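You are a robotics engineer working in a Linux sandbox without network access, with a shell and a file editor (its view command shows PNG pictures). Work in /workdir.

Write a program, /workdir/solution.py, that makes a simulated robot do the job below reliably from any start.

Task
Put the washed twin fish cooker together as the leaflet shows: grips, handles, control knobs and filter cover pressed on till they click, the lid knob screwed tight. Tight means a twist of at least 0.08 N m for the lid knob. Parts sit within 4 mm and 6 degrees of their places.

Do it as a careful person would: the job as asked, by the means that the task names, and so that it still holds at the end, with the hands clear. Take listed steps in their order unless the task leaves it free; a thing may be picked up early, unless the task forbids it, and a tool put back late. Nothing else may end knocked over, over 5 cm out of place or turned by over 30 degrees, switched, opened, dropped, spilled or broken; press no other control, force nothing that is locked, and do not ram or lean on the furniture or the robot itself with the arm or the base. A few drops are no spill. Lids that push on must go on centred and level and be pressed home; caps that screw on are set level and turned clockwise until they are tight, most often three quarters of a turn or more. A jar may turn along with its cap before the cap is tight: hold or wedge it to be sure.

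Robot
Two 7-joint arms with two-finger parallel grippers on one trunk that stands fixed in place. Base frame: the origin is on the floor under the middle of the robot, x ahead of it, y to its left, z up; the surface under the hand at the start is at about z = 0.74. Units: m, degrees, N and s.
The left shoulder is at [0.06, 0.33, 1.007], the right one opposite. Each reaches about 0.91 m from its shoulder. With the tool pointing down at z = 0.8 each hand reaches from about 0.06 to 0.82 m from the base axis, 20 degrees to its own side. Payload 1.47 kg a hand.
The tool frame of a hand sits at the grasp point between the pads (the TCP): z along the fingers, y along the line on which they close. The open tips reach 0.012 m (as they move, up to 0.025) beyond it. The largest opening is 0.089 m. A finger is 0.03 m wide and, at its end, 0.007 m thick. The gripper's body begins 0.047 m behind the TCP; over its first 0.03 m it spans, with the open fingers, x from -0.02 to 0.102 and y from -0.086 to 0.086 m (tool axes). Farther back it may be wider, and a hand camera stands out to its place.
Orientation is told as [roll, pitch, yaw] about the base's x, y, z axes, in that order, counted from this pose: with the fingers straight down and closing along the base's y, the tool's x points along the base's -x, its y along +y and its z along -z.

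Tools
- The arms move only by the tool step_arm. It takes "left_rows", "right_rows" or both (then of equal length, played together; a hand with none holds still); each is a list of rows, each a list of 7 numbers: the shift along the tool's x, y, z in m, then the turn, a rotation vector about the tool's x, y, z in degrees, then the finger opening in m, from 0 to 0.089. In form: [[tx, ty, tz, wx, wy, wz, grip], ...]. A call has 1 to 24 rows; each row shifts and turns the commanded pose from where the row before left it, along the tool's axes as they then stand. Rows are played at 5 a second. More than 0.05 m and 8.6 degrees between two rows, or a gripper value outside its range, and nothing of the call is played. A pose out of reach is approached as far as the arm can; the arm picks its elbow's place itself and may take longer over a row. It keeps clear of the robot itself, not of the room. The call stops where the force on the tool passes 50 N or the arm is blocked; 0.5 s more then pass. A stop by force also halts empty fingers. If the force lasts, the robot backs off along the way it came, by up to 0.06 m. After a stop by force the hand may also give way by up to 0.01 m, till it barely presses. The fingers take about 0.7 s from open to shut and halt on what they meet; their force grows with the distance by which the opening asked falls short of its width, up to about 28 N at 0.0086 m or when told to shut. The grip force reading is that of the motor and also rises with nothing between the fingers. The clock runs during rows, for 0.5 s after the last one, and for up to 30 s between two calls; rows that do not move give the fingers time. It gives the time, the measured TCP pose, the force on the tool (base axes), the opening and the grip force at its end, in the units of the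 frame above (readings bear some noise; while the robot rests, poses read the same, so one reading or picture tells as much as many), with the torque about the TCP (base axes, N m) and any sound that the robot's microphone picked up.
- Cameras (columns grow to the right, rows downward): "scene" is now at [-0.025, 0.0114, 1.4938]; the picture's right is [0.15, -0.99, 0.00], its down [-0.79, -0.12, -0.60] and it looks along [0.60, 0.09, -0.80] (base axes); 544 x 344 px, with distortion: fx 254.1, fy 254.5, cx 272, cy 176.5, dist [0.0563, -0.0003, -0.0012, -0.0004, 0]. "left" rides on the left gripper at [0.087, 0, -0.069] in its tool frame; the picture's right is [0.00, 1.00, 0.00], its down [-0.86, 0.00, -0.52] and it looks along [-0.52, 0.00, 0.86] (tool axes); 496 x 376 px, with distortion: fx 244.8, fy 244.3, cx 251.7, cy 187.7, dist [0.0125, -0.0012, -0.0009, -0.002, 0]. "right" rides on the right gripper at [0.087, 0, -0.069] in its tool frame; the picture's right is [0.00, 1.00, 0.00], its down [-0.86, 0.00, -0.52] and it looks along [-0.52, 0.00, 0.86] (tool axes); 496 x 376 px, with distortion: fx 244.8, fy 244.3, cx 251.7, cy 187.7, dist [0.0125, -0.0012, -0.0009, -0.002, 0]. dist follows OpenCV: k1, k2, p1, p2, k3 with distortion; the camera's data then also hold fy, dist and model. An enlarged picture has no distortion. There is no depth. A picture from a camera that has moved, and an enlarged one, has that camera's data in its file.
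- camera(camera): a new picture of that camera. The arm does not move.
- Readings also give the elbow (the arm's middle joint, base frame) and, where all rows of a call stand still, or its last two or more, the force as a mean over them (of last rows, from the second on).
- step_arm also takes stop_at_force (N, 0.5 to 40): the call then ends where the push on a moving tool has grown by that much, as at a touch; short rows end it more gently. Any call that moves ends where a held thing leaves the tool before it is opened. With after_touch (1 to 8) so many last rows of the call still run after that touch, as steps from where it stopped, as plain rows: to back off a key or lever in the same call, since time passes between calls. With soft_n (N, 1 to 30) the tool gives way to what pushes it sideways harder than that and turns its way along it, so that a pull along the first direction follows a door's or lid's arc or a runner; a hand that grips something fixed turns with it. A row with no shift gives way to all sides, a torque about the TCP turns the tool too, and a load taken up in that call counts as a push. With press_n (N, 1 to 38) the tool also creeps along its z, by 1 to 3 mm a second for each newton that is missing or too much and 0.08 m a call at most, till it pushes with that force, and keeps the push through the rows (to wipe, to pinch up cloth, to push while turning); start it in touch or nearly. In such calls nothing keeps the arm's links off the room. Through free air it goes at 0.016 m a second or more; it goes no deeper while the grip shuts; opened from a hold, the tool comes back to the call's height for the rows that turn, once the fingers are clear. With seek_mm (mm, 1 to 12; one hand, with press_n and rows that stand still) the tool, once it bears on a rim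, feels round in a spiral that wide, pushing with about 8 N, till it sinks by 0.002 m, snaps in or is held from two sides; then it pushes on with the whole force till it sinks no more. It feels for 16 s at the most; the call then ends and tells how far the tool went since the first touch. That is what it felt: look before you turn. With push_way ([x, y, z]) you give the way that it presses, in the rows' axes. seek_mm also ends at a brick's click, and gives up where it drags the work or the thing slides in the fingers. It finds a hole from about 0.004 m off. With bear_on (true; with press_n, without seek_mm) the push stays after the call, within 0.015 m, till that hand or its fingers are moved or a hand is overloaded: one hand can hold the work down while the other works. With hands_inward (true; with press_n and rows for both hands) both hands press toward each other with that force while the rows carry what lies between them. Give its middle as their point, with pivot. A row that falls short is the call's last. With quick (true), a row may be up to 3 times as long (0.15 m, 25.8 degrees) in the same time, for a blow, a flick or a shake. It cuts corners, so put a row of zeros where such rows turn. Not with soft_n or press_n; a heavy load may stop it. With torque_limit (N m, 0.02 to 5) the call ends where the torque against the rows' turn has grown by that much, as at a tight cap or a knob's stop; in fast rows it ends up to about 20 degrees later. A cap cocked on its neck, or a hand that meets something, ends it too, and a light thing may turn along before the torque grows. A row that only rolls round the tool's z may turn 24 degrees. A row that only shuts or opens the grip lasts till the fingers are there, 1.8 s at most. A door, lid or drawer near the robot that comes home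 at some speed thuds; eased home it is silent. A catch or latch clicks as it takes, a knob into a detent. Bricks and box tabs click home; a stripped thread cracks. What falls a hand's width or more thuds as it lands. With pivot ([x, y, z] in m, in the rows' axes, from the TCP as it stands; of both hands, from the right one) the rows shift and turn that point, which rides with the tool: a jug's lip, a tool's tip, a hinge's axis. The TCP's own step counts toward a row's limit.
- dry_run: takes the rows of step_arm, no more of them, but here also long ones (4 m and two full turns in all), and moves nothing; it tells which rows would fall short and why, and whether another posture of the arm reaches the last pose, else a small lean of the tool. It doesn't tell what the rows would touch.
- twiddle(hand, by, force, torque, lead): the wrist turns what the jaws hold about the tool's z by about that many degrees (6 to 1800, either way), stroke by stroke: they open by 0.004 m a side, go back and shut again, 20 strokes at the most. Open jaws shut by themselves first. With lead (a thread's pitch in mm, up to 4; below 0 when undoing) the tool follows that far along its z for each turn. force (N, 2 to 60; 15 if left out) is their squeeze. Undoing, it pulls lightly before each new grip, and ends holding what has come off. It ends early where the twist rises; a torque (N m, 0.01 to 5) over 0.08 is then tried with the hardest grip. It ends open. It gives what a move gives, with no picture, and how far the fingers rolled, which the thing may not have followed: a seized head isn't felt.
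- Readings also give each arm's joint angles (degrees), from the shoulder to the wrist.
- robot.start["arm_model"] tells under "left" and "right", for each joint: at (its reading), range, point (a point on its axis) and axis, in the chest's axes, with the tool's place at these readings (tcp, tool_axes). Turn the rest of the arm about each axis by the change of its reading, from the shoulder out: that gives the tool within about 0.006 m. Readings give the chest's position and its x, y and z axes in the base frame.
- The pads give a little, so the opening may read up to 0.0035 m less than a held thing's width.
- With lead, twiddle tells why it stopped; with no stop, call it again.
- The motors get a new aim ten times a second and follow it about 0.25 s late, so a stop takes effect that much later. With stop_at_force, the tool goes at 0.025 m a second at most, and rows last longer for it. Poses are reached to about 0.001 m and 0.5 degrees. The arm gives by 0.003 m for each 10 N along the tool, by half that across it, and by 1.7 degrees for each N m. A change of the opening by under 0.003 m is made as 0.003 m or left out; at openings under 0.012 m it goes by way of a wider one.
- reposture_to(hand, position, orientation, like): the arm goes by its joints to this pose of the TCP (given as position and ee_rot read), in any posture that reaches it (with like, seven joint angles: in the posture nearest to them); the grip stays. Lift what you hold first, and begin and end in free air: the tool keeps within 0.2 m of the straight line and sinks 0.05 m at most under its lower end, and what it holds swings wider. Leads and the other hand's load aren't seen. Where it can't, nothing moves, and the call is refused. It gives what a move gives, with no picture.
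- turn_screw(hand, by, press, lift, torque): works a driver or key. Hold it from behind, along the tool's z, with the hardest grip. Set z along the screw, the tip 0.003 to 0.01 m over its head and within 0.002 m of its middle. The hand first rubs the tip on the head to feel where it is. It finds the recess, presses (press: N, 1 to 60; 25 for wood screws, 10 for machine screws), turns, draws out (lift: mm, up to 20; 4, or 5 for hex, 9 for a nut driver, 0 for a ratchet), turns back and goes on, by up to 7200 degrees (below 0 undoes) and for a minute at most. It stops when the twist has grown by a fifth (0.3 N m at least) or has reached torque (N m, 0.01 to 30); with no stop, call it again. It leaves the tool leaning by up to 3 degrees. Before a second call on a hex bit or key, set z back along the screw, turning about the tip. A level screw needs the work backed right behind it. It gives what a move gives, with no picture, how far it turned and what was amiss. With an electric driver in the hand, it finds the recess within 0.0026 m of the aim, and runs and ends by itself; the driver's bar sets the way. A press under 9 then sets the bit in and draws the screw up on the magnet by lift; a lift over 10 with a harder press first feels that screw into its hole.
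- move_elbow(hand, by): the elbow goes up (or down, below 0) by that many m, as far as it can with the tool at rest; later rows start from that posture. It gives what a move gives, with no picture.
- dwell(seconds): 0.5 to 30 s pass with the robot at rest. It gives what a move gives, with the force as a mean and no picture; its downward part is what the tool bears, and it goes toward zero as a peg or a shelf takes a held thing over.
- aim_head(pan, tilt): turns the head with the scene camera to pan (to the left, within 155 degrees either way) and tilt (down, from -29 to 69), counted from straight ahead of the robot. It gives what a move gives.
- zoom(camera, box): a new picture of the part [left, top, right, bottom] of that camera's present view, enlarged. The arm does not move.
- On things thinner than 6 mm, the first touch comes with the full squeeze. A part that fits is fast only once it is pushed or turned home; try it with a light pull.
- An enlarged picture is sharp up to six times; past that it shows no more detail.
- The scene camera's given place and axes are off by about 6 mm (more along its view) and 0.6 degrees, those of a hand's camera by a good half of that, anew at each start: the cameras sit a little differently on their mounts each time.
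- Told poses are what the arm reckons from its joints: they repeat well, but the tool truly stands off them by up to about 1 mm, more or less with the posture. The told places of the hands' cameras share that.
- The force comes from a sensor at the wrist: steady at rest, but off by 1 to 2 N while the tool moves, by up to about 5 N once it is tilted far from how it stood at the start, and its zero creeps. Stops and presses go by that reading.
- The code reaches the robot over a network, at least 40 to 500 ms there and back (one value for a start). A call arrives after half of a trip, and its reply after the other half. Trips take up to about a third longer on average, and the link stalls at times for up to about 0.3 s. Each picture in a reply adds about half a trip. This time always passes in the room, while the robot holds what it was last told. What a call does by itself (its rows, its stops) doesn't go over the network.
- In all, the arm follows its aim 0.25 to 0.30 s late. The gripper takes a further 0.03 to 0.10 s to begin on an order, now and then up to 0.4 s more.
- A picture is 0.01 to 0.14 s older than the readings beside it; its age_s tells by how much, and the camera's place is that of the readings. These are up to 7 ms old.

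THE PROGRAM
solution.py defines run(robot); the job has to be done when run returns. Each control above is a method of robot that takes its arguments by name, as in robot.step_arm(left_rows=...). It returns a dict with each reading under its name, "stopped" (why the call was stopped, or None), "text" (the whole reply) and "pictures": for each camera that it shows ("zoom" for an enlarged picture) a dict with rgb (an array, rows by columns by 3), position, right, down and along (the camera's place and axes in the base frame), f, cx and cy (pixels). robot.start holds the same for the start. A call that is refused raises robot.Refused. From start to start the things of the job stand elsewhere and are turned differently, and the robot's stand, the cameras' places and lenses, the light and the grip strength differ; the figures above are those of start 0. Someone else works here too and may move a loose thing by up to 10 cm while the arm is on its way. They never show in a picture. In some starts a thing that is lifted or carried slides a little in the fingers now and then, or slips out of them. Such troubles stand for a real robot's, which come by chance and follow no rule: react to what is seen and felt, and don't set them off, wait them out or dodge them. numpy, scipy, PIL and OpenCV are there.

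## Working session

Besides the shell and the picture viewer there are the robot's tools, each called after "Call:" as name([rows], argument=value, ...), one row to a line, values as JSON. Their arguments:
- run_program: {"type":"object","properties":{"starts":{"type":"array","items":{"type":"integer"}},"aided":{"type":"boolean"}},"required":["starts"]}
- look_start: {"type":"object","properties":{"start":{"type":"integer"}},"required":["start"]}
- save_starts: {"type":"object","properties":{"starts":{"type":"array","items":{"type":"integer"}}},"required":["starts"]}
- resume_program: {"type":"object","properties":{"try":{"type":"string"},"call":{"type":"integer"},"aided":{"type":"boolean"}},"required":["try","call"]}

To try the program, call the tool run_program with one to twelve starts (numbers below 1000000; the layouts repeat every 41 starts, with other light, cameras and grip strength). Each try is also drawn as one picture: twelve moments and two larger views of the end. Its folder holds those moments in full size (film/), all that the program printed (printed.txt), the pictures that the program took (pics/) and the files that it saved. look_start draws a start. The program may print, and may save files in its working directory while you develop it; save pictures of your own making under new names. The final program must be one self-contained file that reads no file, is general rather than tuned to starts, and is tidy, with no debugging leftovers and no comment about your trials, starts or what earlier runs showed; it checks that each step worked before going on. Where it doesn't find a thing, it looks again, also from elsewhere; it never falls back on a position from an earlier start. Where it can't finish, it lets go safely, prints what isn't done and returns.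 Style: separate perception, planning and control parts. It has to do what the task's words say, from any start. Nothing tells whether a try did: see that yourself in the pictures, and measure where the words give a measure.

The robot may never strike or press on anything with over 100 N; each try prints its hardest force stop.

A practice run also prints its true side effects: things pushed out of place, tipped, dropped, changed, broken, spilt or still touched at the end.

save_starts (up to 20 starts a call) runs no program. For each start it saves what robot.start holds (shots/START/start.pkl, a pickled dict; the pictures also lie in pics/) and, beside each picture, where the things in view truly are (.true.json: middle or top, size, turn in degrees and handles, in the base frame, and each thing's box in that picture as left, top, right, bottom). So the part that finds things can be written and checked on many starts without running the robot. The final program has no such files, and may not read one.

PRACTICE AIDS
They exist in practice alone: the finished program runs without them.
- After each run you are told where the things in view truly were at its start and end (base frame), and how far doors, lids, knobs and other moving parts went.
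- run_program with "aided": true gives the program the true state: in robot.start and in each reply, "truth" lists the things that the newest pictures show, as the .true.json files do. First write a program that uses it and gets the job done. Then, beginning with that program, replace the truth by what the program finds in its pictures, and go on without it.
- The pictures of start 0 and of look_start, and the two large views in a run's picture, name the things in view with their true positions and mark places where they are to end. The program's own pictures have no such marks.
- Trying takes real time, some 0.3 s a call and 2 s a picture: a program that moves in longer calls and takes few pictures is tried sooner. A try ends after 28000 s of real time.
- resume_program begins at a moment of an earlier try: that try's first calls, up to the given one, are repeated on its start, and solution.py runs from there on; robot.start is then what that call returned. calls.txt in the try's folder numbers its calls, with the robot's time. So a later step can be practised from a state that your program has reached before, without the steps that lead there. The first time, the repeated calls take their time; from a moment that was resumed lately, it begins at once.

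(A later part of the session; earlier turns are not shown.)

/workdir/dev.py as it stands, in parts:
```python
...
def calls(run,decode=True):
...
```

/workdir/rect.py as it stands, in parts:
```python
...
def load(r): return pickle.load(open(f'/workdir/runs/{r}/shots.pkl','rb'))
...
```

Call:
run_program(starts=[0], aided=true)

```text
start 0: the program ran to its end; ended at 925 s after 654 calls; force stops 0; side effects: none; picture: runs/023_start0/film.png
truly, at the start (base frame, m): fish cooker housing middle [0.631, 0.26, 0.802], turned -82.0 degrees; enamel oil pot middle [0.592, 0.857, 0.798], turned -174.0 degrees; heater unit middle [0.524, 0.561, 0.817], turned -92.0 degrees; element guard middle [0.53, -0.365, 0.778], turned 173.0 degrees; small fry basket middle [0.358, 0.142, 0.787], turned 98.0 degrees; small fry basket middle [0.339, -0.268, 0.795], turned 0.0 degrees; drip cup middle [0.344, 0.645, 0.768], turned -45.0 degrees; fish cooker lid middle [0.536, -0.055, 0.763], turned 0.0 degrees; grease filter middle [0.74, -0.13, 0.752], turned 0.0 degrees; charcoal filter middle [0.74, -0.2, 0.752], turned 0.0 degrees; red heat knob middle [0.284, 0.913, 0.755], turned -131.0 degrees; white timer knob middle [0.327, 0.796, 0.756], turned 178.0 degrees; basket handle middle [0.713, -0.013, 0.757], turned 0.0 degrees; side grip middle [0.332, 0.593, 0.76], turned -92.0 degrees; basket handle middle [0.767, -0.013, 0.757], turned 0.0 degrees; side grip middle [0.342, 0.493, 0.76], turned -36.0 degrees
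truly, at the end (base frame, m): fish cooker housing middle [0.632, 0.261, 0.802], turned -82.0 degrees; enamel oil pot middle [0.602, 0.26, 0.818], turned 98.0 degrees; heater unit middle [0.65, 0.268, 0.841], turned -83.0 degrees; element guard middle [0.353, 0.199, 0.816], turned 89.0 degrees; small fry basket middle [0.371, 0.112, 0.787], turned 95.0 degrees; small fry basket middle [0.339, -0.268, 0.795], turned 0.0 degrees; drip cup middle [0.693, 0.132, 0.824], turned 97.0 degrees; fish cooker lid middle [0.536, -0.055, 0.763], turned 0.0 degrees; grease filter middle [0.74, -0.13, 0.752], turned 0.0 degrees; charcoal filter middle [0.74, -0.2, 0.752], turned 0.0 degrees; red heat knob middle [0.732, 0.317, 0.909], turned -87.0 degrees; white timer knob middle [0.741, 0.242, 0.909], turned -86.0 degrees; basket handle middle [0.713, -0.013, 0.757], turned 0.0 degrees; side grip middle [0.604, 0.121, 0.842], turned 98.0 degrees; basket handle middle [0.767, -0.013, 0.757], turned 0.0 degrees; side grip middle [0.566, 0.398, 0.843], turned -82.0 degrees
Stopped: the guard doesn't get to its seat. Not mounted: guard, basket, basket, handle, handle, lid, grease filter, charcoal filter, lid knob, filter cover
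real 953s ["0:the drip cup isn't where it was", '7:the guard has slipped', "7:the guard isn't where it was", "7:the guard doesn't get to its seat", "7:the guard doesn't get to its seat", "7:the guard doesn't get to its seat", "7:the guard doesn't get to its seat"]
```

```bash
cd /workdir && cut -c1-200 runs/023_start0/trace.txt | grep -v "sight" | awk '$1>=40' | head -150
```

```text
  45    80   measure housing 0.59 (604 262 740)y-82t0 (-0.5 0.7 0.8)[0.2 0.4 -0.0] ERR(1 -0 0)y0t0/0
  45    80   measure pot 0.68 (592 858 748)y6t0 (0.5 0.2 1.0)[0.1 -0.2 -0.1] ERR(0 1 -0)y0t0/0
  45    80   measure heater 0.70 (524 561 748)y-92t0 (-1.3 0.1 1.6)[-0.0 0.8 0.0] ERR(0 0 -0)y-0t0/0
  45    80   measure lid 0.83 (536 -54 748)y0t0 (0.0 -0.0 0.3)[-0.1 -0.1 0.0] ERR(-0 1 -1)y0t0/0
  45    80   measure guard 0.49 (530 -364 748)y173t0 (0.1 0.2 -1.5)[-0.7 -0.5 0.2] ERR(-0 1 -1)y0t0/0
  45    80   measure basket 0.59 (339 -249 748)y0t0 (-1.7 0.0 -2.5)[-0.3 1.1 0.0] ERR(-0 1 -0)y0t0/0
  45    80   measure basket 0.59 (339 -249 748)y0t0 (0.4 -1.0 -1.3)[-0.9 -0.5 0.2] ERR(-0 1 -0)y0t0/0
  45    80   measure handle 0.86 (767 -13 748)y0t0 (0.8 0.3 -0.1)[0.3 -0.4 0.3] ERR(0 1 -0)y0t0/0
  45    80   measure handle 0.84 (713 -12 748)y0t0 (0.7 0.3 -0.3)[0.3 -0.9 0.0] ERR(0 1 -0)y0t0/0
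  45    80   measure filter cover 0.77 (739 -277 748)y0t0 (0.2 -0.0 0.4)[-0.1 -0.3 0.0] 
  45    80   measure side grip 0.86 (343 493 748)y145t0 (0.0 0.0 -0.0)[-0.4 -0.2 0.1] ERR(1 -0 -0)y1t0/0
  45    80   measure side grip 0.77 (332 593 748)y88t0 (0.2 0.2 1.2)[0.4 -0.2 -0.1] ERR(0 0 -0)y-0t0/0
  45    80   measure drip cup 0.51 (344 645 748)y134t0 (-0.1 -4.1 5.5)[-6.5 1.6 -0.4] ERR(-0 0 -0)y-1t0/0
  45    80   measure charcoal filter 0.80 (739 -199 748)y0t0 (0.3 0.2 -0.5)[2.3 -0.8 0.3] ERR(-1 1 0)y0t0/0
  45    80   measure grease filter 0.65 (740 -129 748)y0t0 (0.2 -0.3 0.3)[10.9 -0.2 0.4] ERR(-0 1 0)y0t0/0
  45    80   measure red knob 0.74 (289 912 747)y-132t34 (0.9 -0.7 1.8)[-23.4 -0.4 36.0] ERR(0 -1 -1)y-1t34/31
  45    80   measure white knob 0.58 (328 796 748)y-176t0 (3.8 -2.2 4.1)[-5.7 -11.4 -0.3] ERR(1 -0 0)y6t0/0
  45    80   measure lid knob 0.78 (688 -345 748)y2t0 (0.3 -0.2 0.0)[-0.8 -0.3 1.6] 
  45    80   measure housing 0.60 (604 262 740)y-82t0 (0.0 0.4 0.7)[0.0 0.2 -0.0] ERR(1 -0 0)y0t0/0
  45    80   measure pot 0.68 (592 858 748)y6t0 (0.1 -0.0 0.0)[0.0 -0.0 -0.0] ERR(-0 1 -0)y0t0/0
  45    80   measure heater 0.67 (523 561 748)y-92t0 (-2.1 0.2 0.4)[0.1 0.6 0.0] ERR(-1 0 0)y-0t0/0
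  45    80   measure lid 0.84 (536 -55 748)y0t0 (0.2 0.1 -0.3)[-0.0 -0.0 0.0] ERR(0 0 -1)y0t0/0
  45    80   measure guard 0.48 (531 -364 748)y173t0 (-0.2 0.3 0.3)[0.0 -0.0 0.1] ERR(1 1 -1)y0t0/0
  45    80   measure basket 0.68 (339 -250 748)y0t0 (-0.3 0.5 -0.1)[-0.0 -0.0 0.3] ERR(0 0 -0)y0t0/0
  45    80   measure basket 0.73 (339 -250 748)y0t0 (0.3 0.2 -0.1)[-0.0 0.0 -0.4] ERR(0 0 -0)y0t0/0
  45    80   measure handle 0.87 (768 -13 748)y0t0 (0.4 0.2 0.1)[0.0 0.0 0.1] ERR(1 1 -0)y0t0/0
  45    80   measure handle 0.85 (714 -13 748)y0t0 (0.3 0.2 0.0)[0.0 -0.0 -0.0] ERR(1 1 -0)y0t0/0
  45    80   measure filter cover 0.77 (741 -278 748)y0t0 (-0.1 -0.1 0.0)[-0.0 -0.0 -0.1] 
  45    80   measure side grip 0.86 (342 493 748)y145t0 (0.6 0.0 0.0)[-0.0 0.0 -0.1] ERR(0 -0 -0)y1t0/0
  45    80   measure side grip 0.77 (332 593 748)y88t0 (0.7 0.0 -0.1)[-0.0 0.0 0.1] ERR(-0 0 -0)y-0t0/0
  45    80   measure drip cup 0.50 (343 645 748)y134t0 (0.2 0.3 0.0)[-0.0 -0.0 -0.2] ERR(-1 0 -0)y-1t0/0
  45    80   measure charcoal filter 0.80 (741 -200 748)y0t0 (0.0 -0.0 0.1)[-0.0 -0.0 0.0] ERR(1 -0 0)y0t0/0
  45    80   measure grease filter 0.67 (741 -130 748)y0t0 (0.1 -0.1 -0.2)[-0.0 -0.0 -0.1] ERR(1 0 0)y0t0/0
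  45    80   measure red knob 0.74 (289 912 748)y-131t34 (-0.3 -0.1 0.4)[-1.4 0.9 0.9] ERR(0 -1 -0)y0t34/31
  45    80   measure white knob 0.58 (327 796 748)y-176t0 (-0.2 -1.0 0.1)[0.0 0.0 -0.7] ERR(0 -0 0)y6t0/0
  45    80   measure lid knob 0.79 (690 -346 748)y2t0 (-0.2 0.0 0.1)[-0.0 -0.0 0.4] 
  45    80  mount left (0.3 -1.7 4.7)[-0.1 0.1 0.1]
  45    80  mount right (1.2 -0.4 0.7)[-0.4 0.3 0.1]
  45    80 STEP 0 drip cup real 80s
  45    80  plan left FINAL hold (0 0 45)y180t180 tilt 0 open 56/43 to (693 132 804)y-82t0 0.4s
  49    93   measure drip cup 0.56 (343 645 748)y136t0 (-0.5 -0.9 -0.1)[-0.0 -0.0 1.1] ERR(-1 -0 -0)y1t0/0
  49    93   measure drip cup 0.56 (343 645 748)y136t0 (-0.7 0.0 -2.6)[0.1 -0.6 0.0] ERR(-1 -0 -0)y1t0/0
  52    98   measure drip cup 0.04 (346 645 750)y141t10 (3.1 0.7 1.9)[8.1 -6.2 5.1] ERR(-68 -54 1)y4t10/0
  52    98 SETBACK the drip cup isn't where it was
  61   108   measure drip cup 0.04 (346 643 748)y136t0 (0.2 -2.7 -1.9)[-8.2 6.1 -4.4] ERR(-66 -53 -1)y-1t0/0
  61   108   measure drip cup 0.45 (415 696 738)y136t2 (-1.0 -0.9 -3.3)[-1.8 1.9 -0.3] ERR(3 -0 -11)y-1t2/0
  61   108  plan left FINAL hold (0 0 45)y180t180 tilt 2 open 65/43 to (693 132 804)y-82t0 0.3s
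  64   113   measure drip cup 0.49 (412 697 748)y137t0 (-2.9 0.4 10.3)[-1.6 -0.0 0.5] ERR(0 1 -0)y-0t0/0
  64   113   measure drip cup 0.48 (412 696 748)y137t0 (-1.1 -0.1 -2.3)[-0.9 0.5 0.3] ERR(-0 0 -0)y-0t0/0
  64   113  plan left FINAL hold (0 0 45)y180t180 tilt 0 open 65/43 to (693 132 804)y-82t0 0.3s
  66   113   measure drip cup 0.50 (412 697 748)y137t0 (0.3 0.3 -0.0)[0.0 0.0 -0.1] ERR(-0 1 -0)y-0t0/0
  66   113   measure drip cup 0.49 (412 697 748)y137t0 (-0.6 0.4 -2.7)[-0.7 0.0 0.3] ERR(0 1 -0)y-0t0/0
  69   118   measure drip cup 0.83 (412 696 748)y137t0 (0.1 -0.7 0.1)[-0.0 -0.0 0.4] ERR(0 0 -0)y0t0/0
  75   128   gripped 42.8 27.4 [0.1, -0.1, 0.1]
  79   139   load 0.75 (-0.0 -0.0 0.0)[0.0 -0.0 -0.0] ERR(1 0 -1)y0t0/0
  79   139   gauge housing 0.58 (0.2 0.1 -0.0)[-0.0 0.0 -0.0]ERR(1 -0 0)y0t0/0
  84   147   load 0.69 (0.0 -0.0 0.0)[-0.0 -0.0 0.0] ERR(2 1 -1)y0t0/0
  84   147   gauge housing 0.54 (0.8 -0.1 -0.0)[0.0 0.0 -0.1]ERR(2 -0 0)y0t0/0
  88   154    > step_arm  (693.4 131.3 849.1) F [0.2, 0.0, 0.6] w 42.8 ["stopped in row 15 (left hand): the force on the tool changed by as much as was asked; the commanded pose now lies on the row's 
  88   154   landed True (-0.2 0.6 0.8)[0.1 -0.1 0.2]
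  93   159   gauge housing 0.50 (0.0 0.1 -0.0)[0.0 0.0 -0.1]ERR(2 -0 -0)y0t0/0
  93   159   gauge drip cup 0.63 (-0.7 1.8 0.0)[0.0 0.0 0.6]ERR(-0 1 -1)y1t0/0 seat (-1.9 -0.4 0.0)[-0.0 0.0 0.6]
  93   159 STEP 1 side grip real 139s
  93   159  plan left FINAL hold (0 0 18)y-0t180 tilt 0 open 89/84 to (565 398 830)y98t0 0.4s
  97   165   measure side grip 0.80 (343 493 748)y145t0 (0.5 0.5 -0.2)[-0.0 0.0 0.2] ERR(1 0 -0)y1t0/0
 100   170   measure side grip 0.90 (342 493 748)y144t0 (-1.0 -0.2 0.0)[-0.0 -0.0 -0.3] ERR(0 0 -0)y0t0/0
 106   179   gripped 84.0 27.7 [0.1, 0.0, 0.3]
 109   185   load 0.81 (0.0 0.0 -0.0)[-0.0 -0.0 0.0] ERR(0 1 -0)y-0t0/0
 109   185   gauge housing 0.51 (-0.4 -0.0 0.0)[0.0 0.0 0.1]ERR(1 -0 -0)y0t0/0
 114   191   load 0.65 (0.0 0.0 -0.0)[-0.0 -0.0 0.0] ERR(0 0 0)y-0t0/0
 114   191   gauge housing 0.57 (-0.4 -0.3 -0.0)[0.0 -0.0 0.2]ERR(1 -1 -0)y0t0/0
 118   198    > step_arm  (563.6 397.4 849.5) F [-0.9, 0.4, 1.0] w 84.0 ["stopped in row 12 (left hand): the force on the tool changed by as much as was asked; the commanded pose now lies on the row's
 118   198   landed True (0.1 -0.2 1.6)[-0.0 -0.5 -0.4]
 119   200    > step_arm {'press_n': 24} (563.3 397.7 848.2) F [-2.5, 0.6, 18.4] w 84.0 ['heard: snap']
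 121   202    > step_arm  (560.0 397.3 880.5) F [-0.2, 0.1, 0.2] w 88.7 ['heard: pop']
 123   204   gauge housing 0.56 (-0.4 -0.0 -0.0)[-0.0 -0.0 0.0]ERR(1 -1 -0)y0t0/0
 123   204   gauge side grip 0.76 (-0.1 -0.5 0.1)[0.0 0.0 0.0]ERR(0 -0 -2)y0t0/0 seat (0.5 -0.1 0.1)[-0.0 0.0 0.0]
 123   204 STEP 2 side grip real 185s
 123   204  plan left FINAL hold (0 0 18)y-0t180 tilt 0 open 89/84 to (604 120 829)y-82t0 0.3s
 127   209   measure side grip 0.89 (332 594 748)y88t0 (-0.4 0.3 -0.2)[0.0 0.0 0.3] ERR(-0 1 -0)y-0t0/0
 129   212   measure side grip 0.91 (332 594 748)y88t0 (0.4 0.7 -0.0)[-0.0 0.0 -0.1] ERR(0 1 -0)y-0t0/0
 136   222   gripped 84.0 27.8 [-0.1, 0.1, 0.3]
 140   234   load 0.76 (-0.0 0.0 -0.0)[-0.0 -0.0 0.0] ERR(1 -1 0)y1t0/0
 140   234   gauge housing 0.41 (-0.1 -0.2 -0.0)[0.0 0.0 0.3]ERR(1 -1 -0)y1t0/0
 145   240   load 0.38 (-0.0 0.0 -0.0)[-0.0 -0.0 0.0] ERR(1 -1 0)y-0t0/0
 145   240   gauge housing 0.43 (0.3 0.2 0.0)[-0.0 0.0 -0.2]ERR(2 -0 -0)y0t0/0
 146   244    > step_arm  (604.0 119.5 849.7) F [-0.1, -0.3, 0.7] w 84.0 ["stopped in row 12 (left hand): the force on the tool changed by as much as was asked; the commanded pose now lies on the row'
 146   244   landed True (0.3 0.1 2.2)[-0.1 -0.1 0.2]
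 147   245    > step_arm {'press_n': 24} (604.3 118.9 848.3) F [-6.4, 2.6, 21.9] w 84.0 ['heard: snap']
 152   251   gauge housing 0.52 (-0.2 0.1 0.0)[-0.0 0.0 0.2]ERR(0 -0 -0)y1t0/0
 152   251   gauge side grip 0.88 (-0.3 0.1 0.1)[-0.0 -0.0 0.1]ERR(0 0 -1)y-0t0/0 seat (-0.1 -0.3 0.1)[0.0 -0.0 0.1]
 152   251 STEP 3 pot real 237s
 152   251  plan left FINAL hold (0 -95 98)y-0t155 tilt 25 open 36/14 to (603 262 767)y-81t0 0.2s
 156   255   measure pot 0.67 (590 857 748)y6t0 (-2.1 -0.6 -0.1)[0.0 -0.1 0.1] ERR(-2 -0 -0)y0t0/0
 159   260   measure pot 0.49 (592 858 748)y6t0 (1.9 1.1 0.3)[0.1 0.0 -0.3] ERR(-0 1 -0)y0t0/0
 166   270   gripped 14.0 27.9 [0.2, 0.8, 1.5]
 170   280   load 0.56 (-4.1 0.6 2.3)[-0.3 -0.6 -0.6] ERR(2 4 1)y0t0/2
 170   280   gauge housing 0.72 (-0.8 -0.2 -0.0)[0.0 -0.0 -0.2]ERR(-0 -1 -0)y0t0/0
 176   295    > step_arm  (510.5 247.5 889.4) F [-0.7, 0.1, -3.2] w 14.0 ["stopped in row 10 (left hand): the force on the tool changed by as much as was asked; the commanded pose now lies on the row'
 176   295   landed False (-0.2 -0.7 25.0)[0.2 0.1 0.0]
 180   301    > step_arm  (510.3 247.5 890.3) F [3.5, 0.3, -4.2] w 14.5 ["stopped in row 8 (left hand): the force on the tool changed by as much as was asked; the commanded pose now lies on the row's 
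 180   301   landed False (-0.3 0.1 26.9)[0.8 0.1 0.0]
 181   307    > step_arm {'press_n': 8, 'seek_mm': 5} (509.0 247.2 868.2) F [0.0, -0.4, -1.7] w 14.0 ['the left tool went since the first touch: [-0.0017, -0.0005, -0.0216]', 'stopped in row 4 (left h
 181   307   landed True (0.0 1.4 7.4)[2.4 0.1 -0.0]
 182   307   gauge housing 0.00 (0.0 0.0 0.0)[0.0 0.0 0.0]ERR(1 -1 -0)y0t0/0
 182   307   gauge pot 0.65 (3.0 4.5 -0.0)[0.0 -0.1 0.5]ERR(1 5 7)y1t3/0 seat (-4.1 5.0 7.4)[2.4 0.2 0.4]
 184   311    > step_arm  (506.3 244.4 869.1) F [0.9, 0.3, -3.5] w 14.0 ["stopped in row 2 (left hand): the force on the tool changed by as much as was asked; the commanded pose now lies on the row's 
 189   315   gauge housing 0.73 (-1.3 -1.0 -0.0)[0.0 -0.0 -0.1]ERR(-1 -2 -0)y0t0/0
 189   315   gauge pot 0.78 (-0.3 -0.4 -0.1)[-0.0 -0.0 0.0]ERR(-0 2 -1)y0t0/0 seat (0.4 -0.3 -0.1)[0.0 -0.0 0.0]
 189   315 STEP 4 heater real 298s
 189   315  plan left FINAL hold (0 88 122)y180t180 tilt 0 open 70/48 to (645 267 772)y-82t0 0.4s
 193   322   measure heater 0.64 (523 562 748)y-92t0 (-0.1 0.5 0.1)[0.1 -0.3 0.2] ERR(-1 1 -0)y0t0/0
 196   327   measure heater 0.64 (523 562 748)y-92t0 (0.2 0.1 0.0)[0.0 0.1 -0.2] ERR(-1 1 -0)y-0t0/0
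 201   336   gripped 48.0 28.1 [-1.3, -0.6, 3.5]
 204   343   load 0.46 (0.1 -0.1 -0.1)[0.1 0.1 0.0] ERR(-1 1 0)y0t2/2
 204   343   gauge housing 0.53 (-0.6 -1.8 -0.0)[-0.0 0.0 0.5]ERR(-1 -3 -0)y1t0/0
 207   350   load 0.51 (0.2 0.1 0.1)[-0.0 0.1 0.0] ERR(-1 0 -0)y-0t1/0
 207   350   gauge housing 0.57 (0.0 0.2 0.0)[-0.0 -0.0 0.1]ERR(-1 -3 -0)y1t0/0
 211   354   load 0.51 (0.1 0.0 0.0)[-0.0 0.1 0.0] ERR(-1 1 1)y-0t0/0
 211   354   gauge housing 0.62 (0.3 -3.2 -0.0)[-0.0 -0.0 -0.9]ERR(-1 -7 -0)y-0t0/0
 215   358   load 0.51 (0.1 0.0 0.0)[-0.0 0.0 -0.0] ERR(-1 1 -1)y0t0/0
 215   358   gauge housing 0.65 (0.3 1.3 -0.0)[0.0 -0.0 0.1]ERR(-1 -5 -0)y-0t0/0
 219   364    > step_arm  (732.1 275.6 914.7) F [-0.3, 0.2, -4.1] w 48.0 ["stopped in row 8 (left hand): the force on the tool changed by as much as was asked; the commanded pose now lies on the row's
 219   364   landed False (-1.3 0.1 20.7)[-0.2 0.2 -0.2]
 223   368   load 0.51 (0.1 -0.0 0.0)[-0.0 0.0 -0.0] ERR(-1 1 -0)y-0t0/0
 223   368   gauge housing 0.55 (0.0 0.5 -0.0)[0.0 -0.0 -0.2]ERR(-1 -5 -0)y-0t0/0
 226   371   load 0.51 (0.0 0.0 0.0)[-0.0 0.0 -0.0] ERR(-0 1 -0)y-0t0/0
 226   371   gauge housing 0.58 (0.1 0.2 -0.0)[0.0 -0.0 0.1]ERR(-1 -5 -0)y-0t0/0
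 227   374    > step_arm  (732.2 275.0 914.6) F [0.0, -0.1, -3.8] w 48.0 ["stopped in row 8 (left hand): the force on the tool changed by as much as was asked; the commanded pose now lies on the row's
 227   374   landed False (-0.0 -0.0 20.5)[-0.2 0.1 -0.1]
 228   380    > step_arm {'press_n': 8, 'seek_mm': 5} (734.6 279.8 894.7) F [-0.9, 0.8, -1.6] w 48.0 ['the left tool went since the first touch: [0.0027, 0.0049, -0.02]', 'stopped in row 4 (left hand)
 228   380   landed True (-4.2 2.9 0.6)[-0.2 0.0 -0.1]
 233   385   gauge housing 0.40 (2.3 3.1 0.0)[-0.0 0.0 0.5]ERR(2 -1 -0)y0t0/0
 233   385   gauge heater 0.55 (-1.9 -0.0 0.5)[-0.2 1.0 -0.6]ERR(-1 -1 0)y-0t1/0 seat (-0.3 -1.9 0.5)[-1.0 -0.0 -0.6]
 233   385 STEP 5 red knob real 371s
 233   385  plan left stage hold (-2 3 31)y-60t170 tilt 24 open 52/30 to (425 775 748)y-150t0 0.8s
 237   392   measure red knob 0.87 (288 913 747)y-130t30 (-0.7 0.9 -0.4)[-0.2 3.6 1.6] ERR(-0 0 -0)y1t30/31
 240   397   measure red knob 0.82 (287 913 747)y-132t29 (-0.7 -0.2 -0.0)[1.0 0.5 -1.0] ERR(-1 -0 -0)y-1t29/31
 247   407   gripped 29.5 27.8 [-0.5, -0.2, 0.4]
 250   412   load 0.84 (-0.0 -0.0 -0.0)[0.0 0.0 0.0] ERR(-1 0 0)y0t0/2
 254   418    > step_arm  (428.3 772.7 779.3) F [0.3, 0.3, 1.3] w 29.5 ["stopped in row 8 (left hand): the force on the tool changed by as much as was asked; the commanded pose now lies on the row's l
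 258   422  plan left FINAL hold (0 0 30)y180t180 tilt 0 open 52/30 to (729 317 899)y-82t1 0.3s
 262   428   measure red knob 0.86 (427 775 748)y-146t0 (1.2 0.3 0.0)[0.0 -0.0 4.2] ERR(1 1 0)y4t0/0
 265   432   measure red knob 0.81 (426 775 748)y-146t0 (-0.1 -0.0 0.0)[0.0 0.0 0.2] ERR(0 1 0)y4t0/0
 270   440   gripped 30.0 28.5 [-0.2, -0.2, 0.5]
 274   450   load 0.79 (0.0 -0.0 -0.0)[-0.0 -0.0 -0.0] ERR(-0 1 -0)y4t1/1
 274   450   gauge housing 0.46 (-0.2 0.1 0.0)[0.0 0.0 -0.2]ERR(1 -1 -0)y0t0/0
 274   450   gauge heater 0.50 (-0.3 0.2 0.3)[0.0 0.1 0.0]ERR(-2 -0 0)y-0t1/0 seat (-0.5 -2.2 0.8)[-1.1 0.0 -0.6]
 279   456   load 0.75 (0.0 -0.0 -0.0)[-0.0 0.0 -0.0] ERR(0 1 0)y4t1/1
 279   456   gauge housing 0.46 (-0.1 0.1 0.0)[-0.0 0.0 -0.0]ERR(1 -1 0)y0t0/0
```

View /workdir/runs/023_start0/film.png

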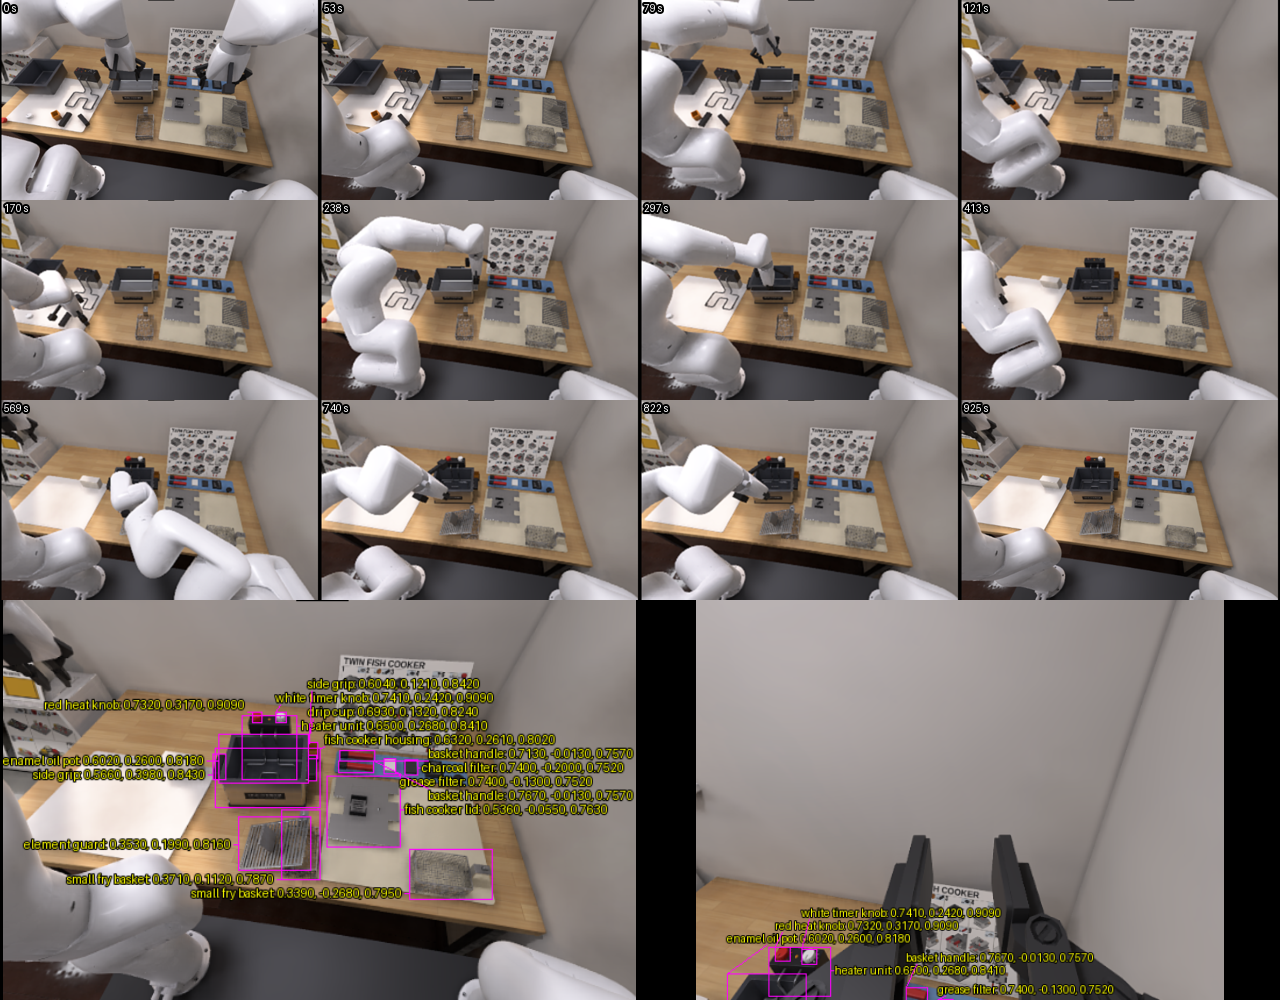

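```bash
cd /workdir && grep sight runs/023_start0/trace.txt | head -30 | cut -c1-100 | grep -i basket; cut -c1-170 runs/023_start0/trace.txt | grep -v "sight" | awk '$1>=279 && $1<420' | head -60; python - <<'EOF'
import dev
c=dev.calls('023',False)
for n in list(range(118,123))+list(range(146,151)):
    nm,k,r=c[n]; print(n,nm,{a:(b if not a.endswith('rows') else (len(b),[round(sum(x[i] for x in b)*1000,1) for i in range(3)],b[-1][6])) for a,b in k.items() if a!='push_way'},r.get('left_position'),r.get('left_wrist_force'),r.get('left_moment'),r.get('left_gripper_width'))
print(c[119][2]['text'])
EOF
```

```text
  29    35   sight basket 0.56 (341 -249 750)y0t1 1.2s
  29    35   sight basket 0.60 (338 -248 749)y0t1 1.2s
 279   456   load 0.75 (0.0 -0.0 -0.0)[-0.0 0.0 -0.0] ERR(0 1 0)y4t1/1
 279   456   gauge housing 0.46 (-0.1 0.1 0.0)[-0.0 0.0 -0.0]ERR(1 -1 0)y0t0/0
 279   456   gauge heater 0.49 (-0.0 0.1 0.2)[-0.0 0.0 0.0]ERR(-2 -0 1)y-0t1/0 seat (-0.6 -2.2 1.0)[-1.1 -0.0 -0.5]
 283   461   load 0.78 (0.0 -0.0 -0.0)[-0.0 0.0 -0.0] ERR(-0 1 -0)y4t1/1
 283   461   gauge housing 0.47 (0.1 -0.0 0.0)[-0.0 0.0 -0.0]ERR(1 -1 0)y0t0/0
 283   461   gauge heater 0.48 (0.0 0.1 0.2)[0.0 0.0 0.1]ERR(-2 -0 1)y-0t1/0 seat (-0.6 -2.2 1.2)[-1.2 0.0 -0.5]
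 286   464   load 0.74 (0.0 -0.0 -0.0)[-0.0 0.0 -0.0] ERR(-0 1 -0)y4t1/1
 286   464   gauge housing 0.46 (-0.0 0.1 0.0)[-0.0 0.0 -0.0]ERR(1 -1 0)y0t0/0
 286   464   gauge heater 0.50 (-0.0 0.1 0.1)[-0.0 -0.0 0.0]ERR(-2 -0 1)y-0t1/0 seat (-0.7 -2.2 1.3)[-1.1 -0.0 -0.5]
 290   472    > step_arm  (729.9 317.5 931.4) F [-0.2, 0.2, 1.8] w 30.0 ["stopped in row 11 (left hand): the force on the tool changed by as much as was asked; the comman
 290   472   landed True (-0.1 0.2 2.3)[-0.2 -0.3 0.0]
 291   473    > step_arm {'press_n': 24} (729.4 317.7 929.8) F [-7.6, 0.6, 21.3] w 30.0 ['heard: snap']
 292   473   gauge housing 0.45 (-0.1 0.3 0.0)[-0.0 0.0 -0.0]ERR(1 -1 0)y0t0/0
 292   473   gauge heater 0.49 (-0.1 -0.3 0.2)[-0.1 0.0 -0.0]ERR(-2 -0 1)y-0t1/0 seat (-0.4 -2.3 1.5)[-1.2 -0.1 -0.5]
 296   477   gauge housing 0.44 (-0.3 0.8 0.1)[0.0 -0.0 -0.5]ERR(0 -0 -1)y-0t0/0
 296   477   gauge heater 0.48 (-0.8 0.2 0.3)[-0.2 0.0 -0.7]ERR(-2 -0 -0)y0t1/0 seat (0.7 -1.4 1.1)[-1.5 -0.2 -0.4]
 297   480    > step_arm  (732.0 317.9 927.9) F [-2.5, -0.1, 2.5] w 29.5 ["stopped in row 2 (left hand): the force on the tool changed by as much as was asked; the comman
 300   482   gauge housing 0.48 (-0.3 0.1 0.0)[0.0 -0.0 -0.1]ERR(-1 -1 0)y-0t0/0
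 300   482   gauge red knob 0.44 (-0.2 -0.1 0.1)[0.0 0.0 0.0]ERR(-1 -0 -3)y4t1/0 seat (0.1 -0.2 0.1)[-0.0 0.0 0.0]
 300   482 STEP 6 white knob real 473s
 300   482  plan left FINAL hold (1 -2 30)y120t175 tilt 5 open 52/30 to (741 241 898)y-83t1 0.4s
 304   490   measure white knob 0.59 (327 796 748)y-178t0 (-1.6 -0.2 0.2)[0.0 -0.0 -2.5] ERR(-0 -0 0)y4t0/0
 307   495   measure white knob 0.70 (327 795 748)y-179t0 (0.5 -0.4 0.1)[-0.0 -0.0 -0.6] ERR(0 -1 0)y3t0/0
 314   505   gripped 29.5 27.9 [-0.1, -0.3, 0.3]
 318   516   load 0.68 (0.0 -0.0 -0.0)[-0.0 -0.0 0.0] ERR(1 -0 0)y3t1/1
 318   516   gauge housing 0.48 (0.4 0.7 0.1)[-0.0 -0.0 -0.1]ERR(-1 -1 0)y-1t0/0
 318   516   gauge heater 0.62 (0.7 0.4 0.3)[0.1 -0.4 -0.0]ERR(-2 -1 0)y0t1/0 seat (0.7 0.3 0.7)[-1.0 -0.3 -0.4]
 323   522   load 0.69 (0.0 -0.0 -0.0)[0.0 -0.0 0.0] ERR(1 1 -0)y3t1/1
 323   522   gauge housing 0.48 (0.1 0.3 0.0)[0.0 -0.0 -0.0]ERR(-1 -0 0)y-1t0/0
 323   522   gauge heater 0.64 (0.4 0.2 0.1)[0.1 -0.3 -0.0]ERR(-1 -0 1)y0t1/0 seat (0.6 0.8 0.8)[-0.7 -0.2 -0.4]
 325   527    > step_arm  (740.4 241.3 932.4) F [0.8, -0.3, 0.3] w 29.5 ["stopped in row 11 (left hand): the force on the tool changed by as much as was asked; the comman
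 325   527   landed True (-0.0 0.4 2.1)[-0.1 -0.0 0.1]
 326   529    > step_arm {'press_n': 24} (740.4 241.2 930.9) F [-4.4, 0.6, 19.8] w 29.5 ['heard: snap']
 327   529   gauge housing 0.48 (0.4 -0.4 0.0)[0.0 0.0 0.2]ERR(-0 -1 0)y-0t0/0
 327   529   gauge heater 0.60 (0.1 0.2 0.1)[0.1 -0.2 -0.1]ERR(-1 -0 1)y0t0/0 seat (0.4 0.9 0.8)[-0.6 -0.1 -0.5]
 332   535   gauge housing 0.56 (0.3 -0.3 0.0)[0.0 -0.0 0.3]ERR(-0 -1 0)y-0t0/0
 332   535   gauge white knob 0.73 (0.2 0.1 0.1)[-0.0 -0.0 -0.0]ERR(1 0 -0)y3t0/0 seat (-0.1 0.2 0.1)[0.0 -0.0 -0.0]
 332   535 STEP 7 guard real 527s
 332   535  plan right stage hold (0 0 60)y-90t180 tilt 0 open 26/4 to (350 200 740)y90t0 1.1s
 338   544   measure guard 0.50 (530 -366 748)y173t0 (-1.1 -1.3 0.3)[0.1 0.0 0.2] ERR(-0 -1 -1)y0t0/0
 341   549   measure guard 0.50 (530 -366 748)y173t0 (0.2 -0.3 -0.1)[-0.0 0.1 -0.1] ERR(0 -1 -1)y0t0/0
 345   556   gripped 4.0 26.4 [-0.3, -0.3, -0.1]
 350   569 SETBACK the guard has slipped
 362   586   measure guard 0.44 (354 207 784)y91t4 (2.1 0.1 -3.9)[-0.4 -3.4 1.1] ERR(-1 9 -3)y2t4/26
 362   586  plan left FINAL hold (0 0 60)y-90t180 tilt 4 open 26/4 to (599 262 786)y98t0 0.3s
 364   586   measure guard 0.44 (355 208 784)y91t4 (0.5 0.0 -0.0)[0.0 -0.1 0.0] ERR(-0 9 -3)y2t4/26
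 367   592   measure guard 0.23 (355 208 740)y90t0 (0.6 0.2 -43.8)[1.0 4.4 -1.4] ERR(2 9 -46)y1t0/26
 367   592 SETBACK the guard isn't where it was
 375   599   measure guard 0.29 (354 209 740)y87t0 (-1.5 1.2 -0.1)[0.0 -0.0 -2.4] ERR(1 10 -47)y-2t0/26
 379   604   measure guard 0.36 (355 208 740)y87t0 (1.0 -1.2 -0.0)[0.0 -0.0 0.0] ERR(2 9 -47)y-2t0/26
 379   604  plan left FINAL hold (0 0 60)y-90t180 tilt 0 open 26/4 to (599 262 786)y98t0 0.4s
 383   608   measure guard 0.28 (353 209 740)y88t0 (-1.8 1.3 0.0)[-0.0 0.0 0.3] ERR(0 10 -47)y-1t0/26
 388   614   measure guard 0.36 (356 208 740)y87t0 (2.8 -1.3 -0.0)[0.0 -0.0 -0.3] ERR(3 9 -47)y-2t0/26
 388   614  plan left FINAL hold (0 0 60)y-90t180 tilt 0 open 26/4 to (599 262 786)y98t0 0.4s
 392   619   measure guard 0.27 (352 209 740)y88t0 (-3.4 1.4 0.0)[-0.0 0.0 0.2] ERR(-1 10 -47)y-1t0/26
 396   623   measure guard 0.35 (355 208 740)y88t0 (2.9 -1.3 -0.0)[0.0 -0.0 -0.0] ERR(2 9 -47)y-1t0/26
 396   623  plan left FINAL hold (0 0 60)y-90t180 tilt 0 open 26/4 to (599 262 786)y98t0 0.4s
 400   628   measure guard 0.28 (353 209 740)y88t0 (-2.6 1.1 -0.0)[-0.0 -0.0 0.0] ERR(-0 10 -47)y-1t0/26
 405   634   measure guard 0.35 (355 208 740)y88t0 (2.5 -1.3 0.0)[0.0 0.0 -0.1] ERR(2 9 -47)y-1t0/26
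 405   634  plan left FINAL hold (0 0 60)y-90t180 tilt 0 open 26/4 to (599 262 786)y98t0 0.4s
118 step_arm {'left_rows': (14, [0.3, -0.1, 26.4], 0.0), 'stop_at_force': 4} [0.5636, 0.3974, 0.8495] [-0.9, 0.4, 1.0] [0.03, 0.02, 0.0] 0.084
119 step_arm {'left_rows': (4, [0.0, 0.0, 0.0], 0.0), 'press_n': 24, 'soft_n': 2} [0.5633, 0.3977, 0.8482] [-2.5, 0.6, 18.4] [-0.14, 0.51, 0.02] 0.084
120 step_arm {'left_rows': (1, [0.0, 0.0, 0.0], 0.089)} [0.5633, 0.3977, 0.8482] [0.0, 0.2, 0.4] [-0.03, 0.0, 0.0] 0.0887
121 step_arm {'left_rows': (3, [0.0, 0.0, -45.0], 0.089)} [0.56, 0.3973, 0.8805] [-0.2, 0.1, 0.2] [0.01, -0.03, 0.0] 0.0887
122 step_arm {'left_rows': (2, [0.1, 3.2, -12.7], 0.089)} [0.5634, 0.3979, 0.8935] [0.2, 0.0, 0.4] [0.0, 0.04, -0.01] 0.0887
146 step_arm {'left_rows': (14, [0.1, 0.0, 27.2], 0.0), 'stop_at_force': 4} [0.604, 0.1195, 0.8497] [-0.1, -0.3, 0.7] [0.01, 0.01, 0.0] 0.084
147 step_arm {'left_rows': (4, [0.0, 0.0, 0.0], 0.0), 'press_n': 24, 'soft_n': 2} [0.6043, 0.1189, 0.8483] [-6.4, 2.6, 21.9] [-0.07, 0.19, 0.03] 0.084
148 step_arm {'left_rows': (1, [0.0, 0.0, 0.0], 0.089)} [0.6043, 0.119, 0.8483] [0.1, 0.2, 0.7] [-0.02, 0.01, 0.01] 0.0887
149 step_arm {'left_rows': (3, [0.0, 0.0, -45.0], 0.089)} [0.6021, 0.1208, 0.879] [0.3, 0.1, 0.6] [-0.01, 0.04, 0.0] 0.0887
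150 step_arm {'left_rows': (2, [2.2, -1.8, -14.3], 0.089)} [0.6039, 0.1182, 0.893] [0.1, -0.3, 0.6] [0.04, 0.01, 0.0] 0.0887
clock: 199.6
left_position: [0.5633, 0.3977, 0.8482]
left_ee_rot: [0.1, -0.3, -81.8]
left_wrist_force: [-2.5, 0.6, 18.4]
left_mean force: [-6.76, 0.26, 16.4]
left_moment: [-0.14, 0.51, 0.02]
left_gripper_width: 0.084
left_finger_force: 27.8
left_joint angles: [-16.3, 16.0, 8.9, 117.8, -3.0, 46.4, 92.5]
left_elbow: [0.1881, 0.359, 1.2739]
right_position: [0.4997, -0.2404, 1.5573]
right_ee_rot: [-18.6, 89.9, 173.0]
right_wrist_force: [0.2, 0.6, -1.1]
right_mean force: [0.27, 0.63, -1.11]
right_moment: [0.0, -0.1, -0.16]
right_gripper_width: 0.0887
right_finger_force: 0.1
right_joint angles: [-11.9, -29.4, 14.8, 96.6, 27.5, 23.2, -18.3]
right_elbow: [-0.0349, -0.2959, 1.2869]
left joints allow a turn about the tool's z of: [300.0, -90.0]
chest position: [-0.0002, -0.0001, 1.0071]
chest axes: [[1.0, 0.0, 0.0005], [0.0, 1.0, 0.0002], [-0.0005, -0.0002, 1.0]]
head pan, tilt: [8.4, 52.8]
heard: snap
```

```bash
cd /workdir && cat tmp/rp.py tmp/show.py; grep -h -A8 '"small fry basket"' shots/0/pics/*scene.true.json | tr -d ' \n' | cut -c1-400; for n in $(seq 0 19); do python - <<EOF
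import json,glob
f=glob.glob('/workdir/shots/$n/**/*scene*.true.json',recursive=True)[0]
t=json.load(open(f)); t=t['things'] if isinstance(t,dict) else t
print($n,[ (x['centre']) for x in t if 'fry basket' in x['name']])
EOF
done
```

```text
"""replay helpers: views of a run by call number, snapshots, overlays"""
import sys,time,json,glob,pickle; sys.path.insert(0,'/workdir'); sys.path.insert(0,'/workdir/tmp')
import dev
exec(dev.source('h'))
KINDS={k.name:k for k in PARTS+[TABLE,WIDE_MAT,NARROW_MAT,LEAFLET,WALL,UNSEEN,STAND]}
TN={'housing':'fish cooker housing','pot':'enamel oil pot','heater':'heater unit','guard':'element guard','basket':'small fry basket','lid':'fish cooker lid','red knob':'red heat knob','white knob':'white timer knob','handle':'basket handle'}
def tool_of(st,h): return pose(st[h+'_position'],Rotation.from_euler('xyz',st[h+'_ee_rot'],degrees=True).as_matrix())@DOWN
def mmv(v,d=1): return '('+' '.join(f'{x/MM:.{d}f}' for x in v)+')'
def ps(p,d=0): return f"{mmv(p[:3,3],d)}y{yaw_of(p):.{d}f}t{tilt_of(p):.{d}f}"
def dv(a,b,frame=None):
    d=difference(a,b); R=np.eye(3) if frame is None else frame[:3,:3].T
    return mmv(R@d[:3])+'['+' '.join(f'{x:.1f}' for x in np.degrees(R@d[3:]))+']'
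def start_truth(n):
    out=[]
    for f in sorted(glob.glob(f'/workdir/shots/{n%41}/pics/*.true.json')): out+=json.load(open(f))['things']
    return out
def terr(th,truth,num=False):
    c=[t for t in truth if t['name']==TN.get(th.kind.name,th.kind.name)]
    if not c: return None if num else ''
    b=th.boxes; m=apply(th.pose,(b[:,0].min(0)+b[:,1].max(0))/2)
    t=min(c,key=lambda t:np.linalg.norm(m-t['centre']))
    if num: return np.r_[(m-t['centre'])/MM,wrapped(yaw_of(th.pose)-t['yaw'],max(th.kind.period,1)),tilt_of(th.pose)-t['tilt']]
    return f"ERR{mmv(m-t['centre'],1)}y{wrapped(yaw_of(th.pose)-t['yaw'],max(th.kind.period,1)):.1f}t{tilt_of(th.pose):.0f}/{t['tilt']}"
class Run:
    def __init__(s,run,origin=None):
        s.dir=dev.folder(run); s.C=dev.calls(run,False); s.start=int(s.dir.split('start')[-1].split('_')[0])
        st=(dev.calls(origin,False) if origin else s.C)[0][2]; P={k:s.dec(p) for k,p in st['pictures'].items()}
        s.cams={h:Camera(P[h],tool_of(st,h)) for h in('left','right')}; s.first=P; s.looks=[]
        for c in s.cams.values(): c.told=c.pose
        try:
            with open(s.dir+'/looks.pkl','rb') as f:
                while True: s.looks.append(pickle.load(f))
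        except (EOFError,FileNotFoundError): pass
    def dec(s,p): return {**p,'rgb':cv2.imdecode(p['png'],1)}
    def readings(s,n):
        while 'left_position' not in s.C[n][2]: n-=1
        return s.C[n][2]
    def truth(s,n):
        t=s.C[n][2].get('truth') or []
        return t.get('things',[]) if isinstance(t,dict) else t
    def pics(s,a=0,b=10**9,side=None): return [n for n,(k,kw,r) in enumerate(s.C) if k in('camera','zoom') and a<=n<=b and kw['camera']!='scene' and side in(None,kw['camera'])]
    def view(s,n):
        k,kw,r=s.C[n]; h=kw['camera']; p=s.dec(list(r['pictures'].values())[0])
        if h=='scene': return View(p,Camera(p,np.eye(4)),np.eye(4))
        cam=s.cams[h]; T=tool_of(s.readings(n),h); w=s.readings(n)[h+'_gripper_width']
        v=View(p,cam,T,[(gripper_boxes(w)[:9],T)]); v.n=n; v.side=h; v.width=w; return v
    def state(s,k): return pickle.load(open(f'{s.dir}/state_{k}.pkl','rb'))
    def scene(s,sn,mounts=True):
        al=[Thing(KINDS[n],p) for n,p,b,st in sn['things']]
        for t,(n,p,b,st) in zip(al,sn['things']): t.seat=st; t.attach(None if b is None else al[b])
        sc=Scene(); sc.parts,sc.fixtures=al[:sn['n']],al[sn['n']:]
        if mounts:
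            for h,m in zip(('left','right'),sn['mounts']): s.cams[h].pose=m
        return sc
    def look(s,n): return [l for l in s.looks if l[1]<=n][-1]
def overlay(view,things,scale=1,gamma=0.7,reach=1.0,only=None,dot=5):
    im=((view.rgb[...,::-1]/255.)**gamma*255).astype('u1')
    if scale!=1: im=cv2.resize(im,None,fx=scale,fy=scale,interpolation=cv2.INTER_CUBIC)
    im=np.ascontiguousarray(im)
    for t in only or things:
        e=Edges(t,view,things)
        if len(e.local)<1: continue
        pts,g,o,tr=e.measure(reach*MM)
        for p,k in zip(view.project(pts)[0],tr):
            q=(p+0.5)*scale-0.5; cv2.circle(im,(int(q[0]*8),int(q[1]*8)),dot,(0,255,0) if k>0.3 else (0,0,255),-1,cv2.LINE_AA,3)
    return im
def tile(ims,cols,name='tmp/m.png'):
    h=max(i.shape[0] for i in ims); w=max(i.shape[1] for i in ims); rows=-(-len(ims)//cols); out=np.zeros((rows*h,cols*w,3),'u1')
    for k,i in enumerate(ims): out[k//cols*h:k//cols*h+i.shape[0],k%cols*w:k%cols*w+i.shape[1]]=i
    cv2.imwrite('/workdir/'+name,out)
"""show.py RUN scale cols call... : overlays of the state after the look at these calls"""
from rp import *
R=Run(sys.argv[1]); sc=float(sys.argv[2]); ims=[]
for n in map(int,sys.argv[4:]):
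    l=[l for l in R.looks if any(v[0]==n for v in l[2])]; l=l[-1] if l else [x for x in R.looks if x[1]>=n][0]
    S=R.scene(l[3]); im=overlay(R.view(n),S.parts,sc); cv2.putText(im,f'{n} {l[0]}',(4,14),0,0.5,(0,255,255),1); ims.append(im)
tile(ims,int(sys.argv[3]))
{"time_s":0.0,"things":[{"name":"fishcookerhousing","centre":[0.631,0.26,0.802],"size":[0.313,0.258,0.125],"yaw":-82.0,"tilt":0,"foot_top_z":[0.74,0.865],"box":[182,113,272,178]},{"name":"enameloilpot","centre":[0.592,0.857,0.798],"size":[0.246,0.206,0.1],"yaw":-174.0,"tilt":0,"foot_top_z":[0.748,0.848],"box":[10,99,115,163]},{"name":"heaterunit","centre":[0.524,0.561,0.817],"size":[0.174,0.222,0.
0 [[0.358, 0.142, 0.787], [0.339, -0.268, 0.795]]
1 [[0.275, -0.1, 0.795], [0.275, -0.32, 0.795]]
2 [[0.335, -0.073, 0.795], [0.329, -0.266, 0.795]]
3 [[0.281, -0.055, 0.795], [0.285, -0.275, 0.795]]
4 [[0.289, -0.048, 0.795], [0.289, -0.268, 0.795]]
5 [[0.281, -0.059, 0.795], [0.285, -0.279, 0.795]]
6 [[0.335, -0.089, 0.795], [0.336, -0.309, 0.795]]
7 [[0.289, -0.048, 0.795], [0.276, -0.266, 0.795]]
8 [[0.289, -0.073, 0.795], [0.289, -0.318, 0.795]]
9 [[0.289, -0.048, 0.795], [0.307, -0.25, 0.795]]
10 [[0.276, -0.089, 0.795], [0.285, -0.355, 0.795]]
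11 [[0.289, -0.048, 0.795], [0.289, -0.268, 0.795]]
12 [[0.327, -0.162, 0.795], [0.332, -0.382, 0.795]]
13 [[0.28, -0.104, 0.795], [0.28, -0.324, 0.795]]
14 [[0.333, -0.052, 0.795], [0.331, -0.272, 0.795]]
15 [[0.281, -0.028, 0.795], [0.289, -0.268, 0.795]]
16 [[0.339, -0.048, 0.795], [0.339, -0.268, 0.795]]
17 [[0.339, -0.148, 0.795], [0.339, -0.368, 0.795]]
18 [[0.28, -0.059, 0.795], [0.281, -0.279, 0.795]]
19 [[0.289, -0.048, 0.795], [0.289, -0.268, 0.795]]
```

```bash
cd /workdir/tmp && python show.py 023 1.3 2 170 182 204 211
```

```text
(no output)
```

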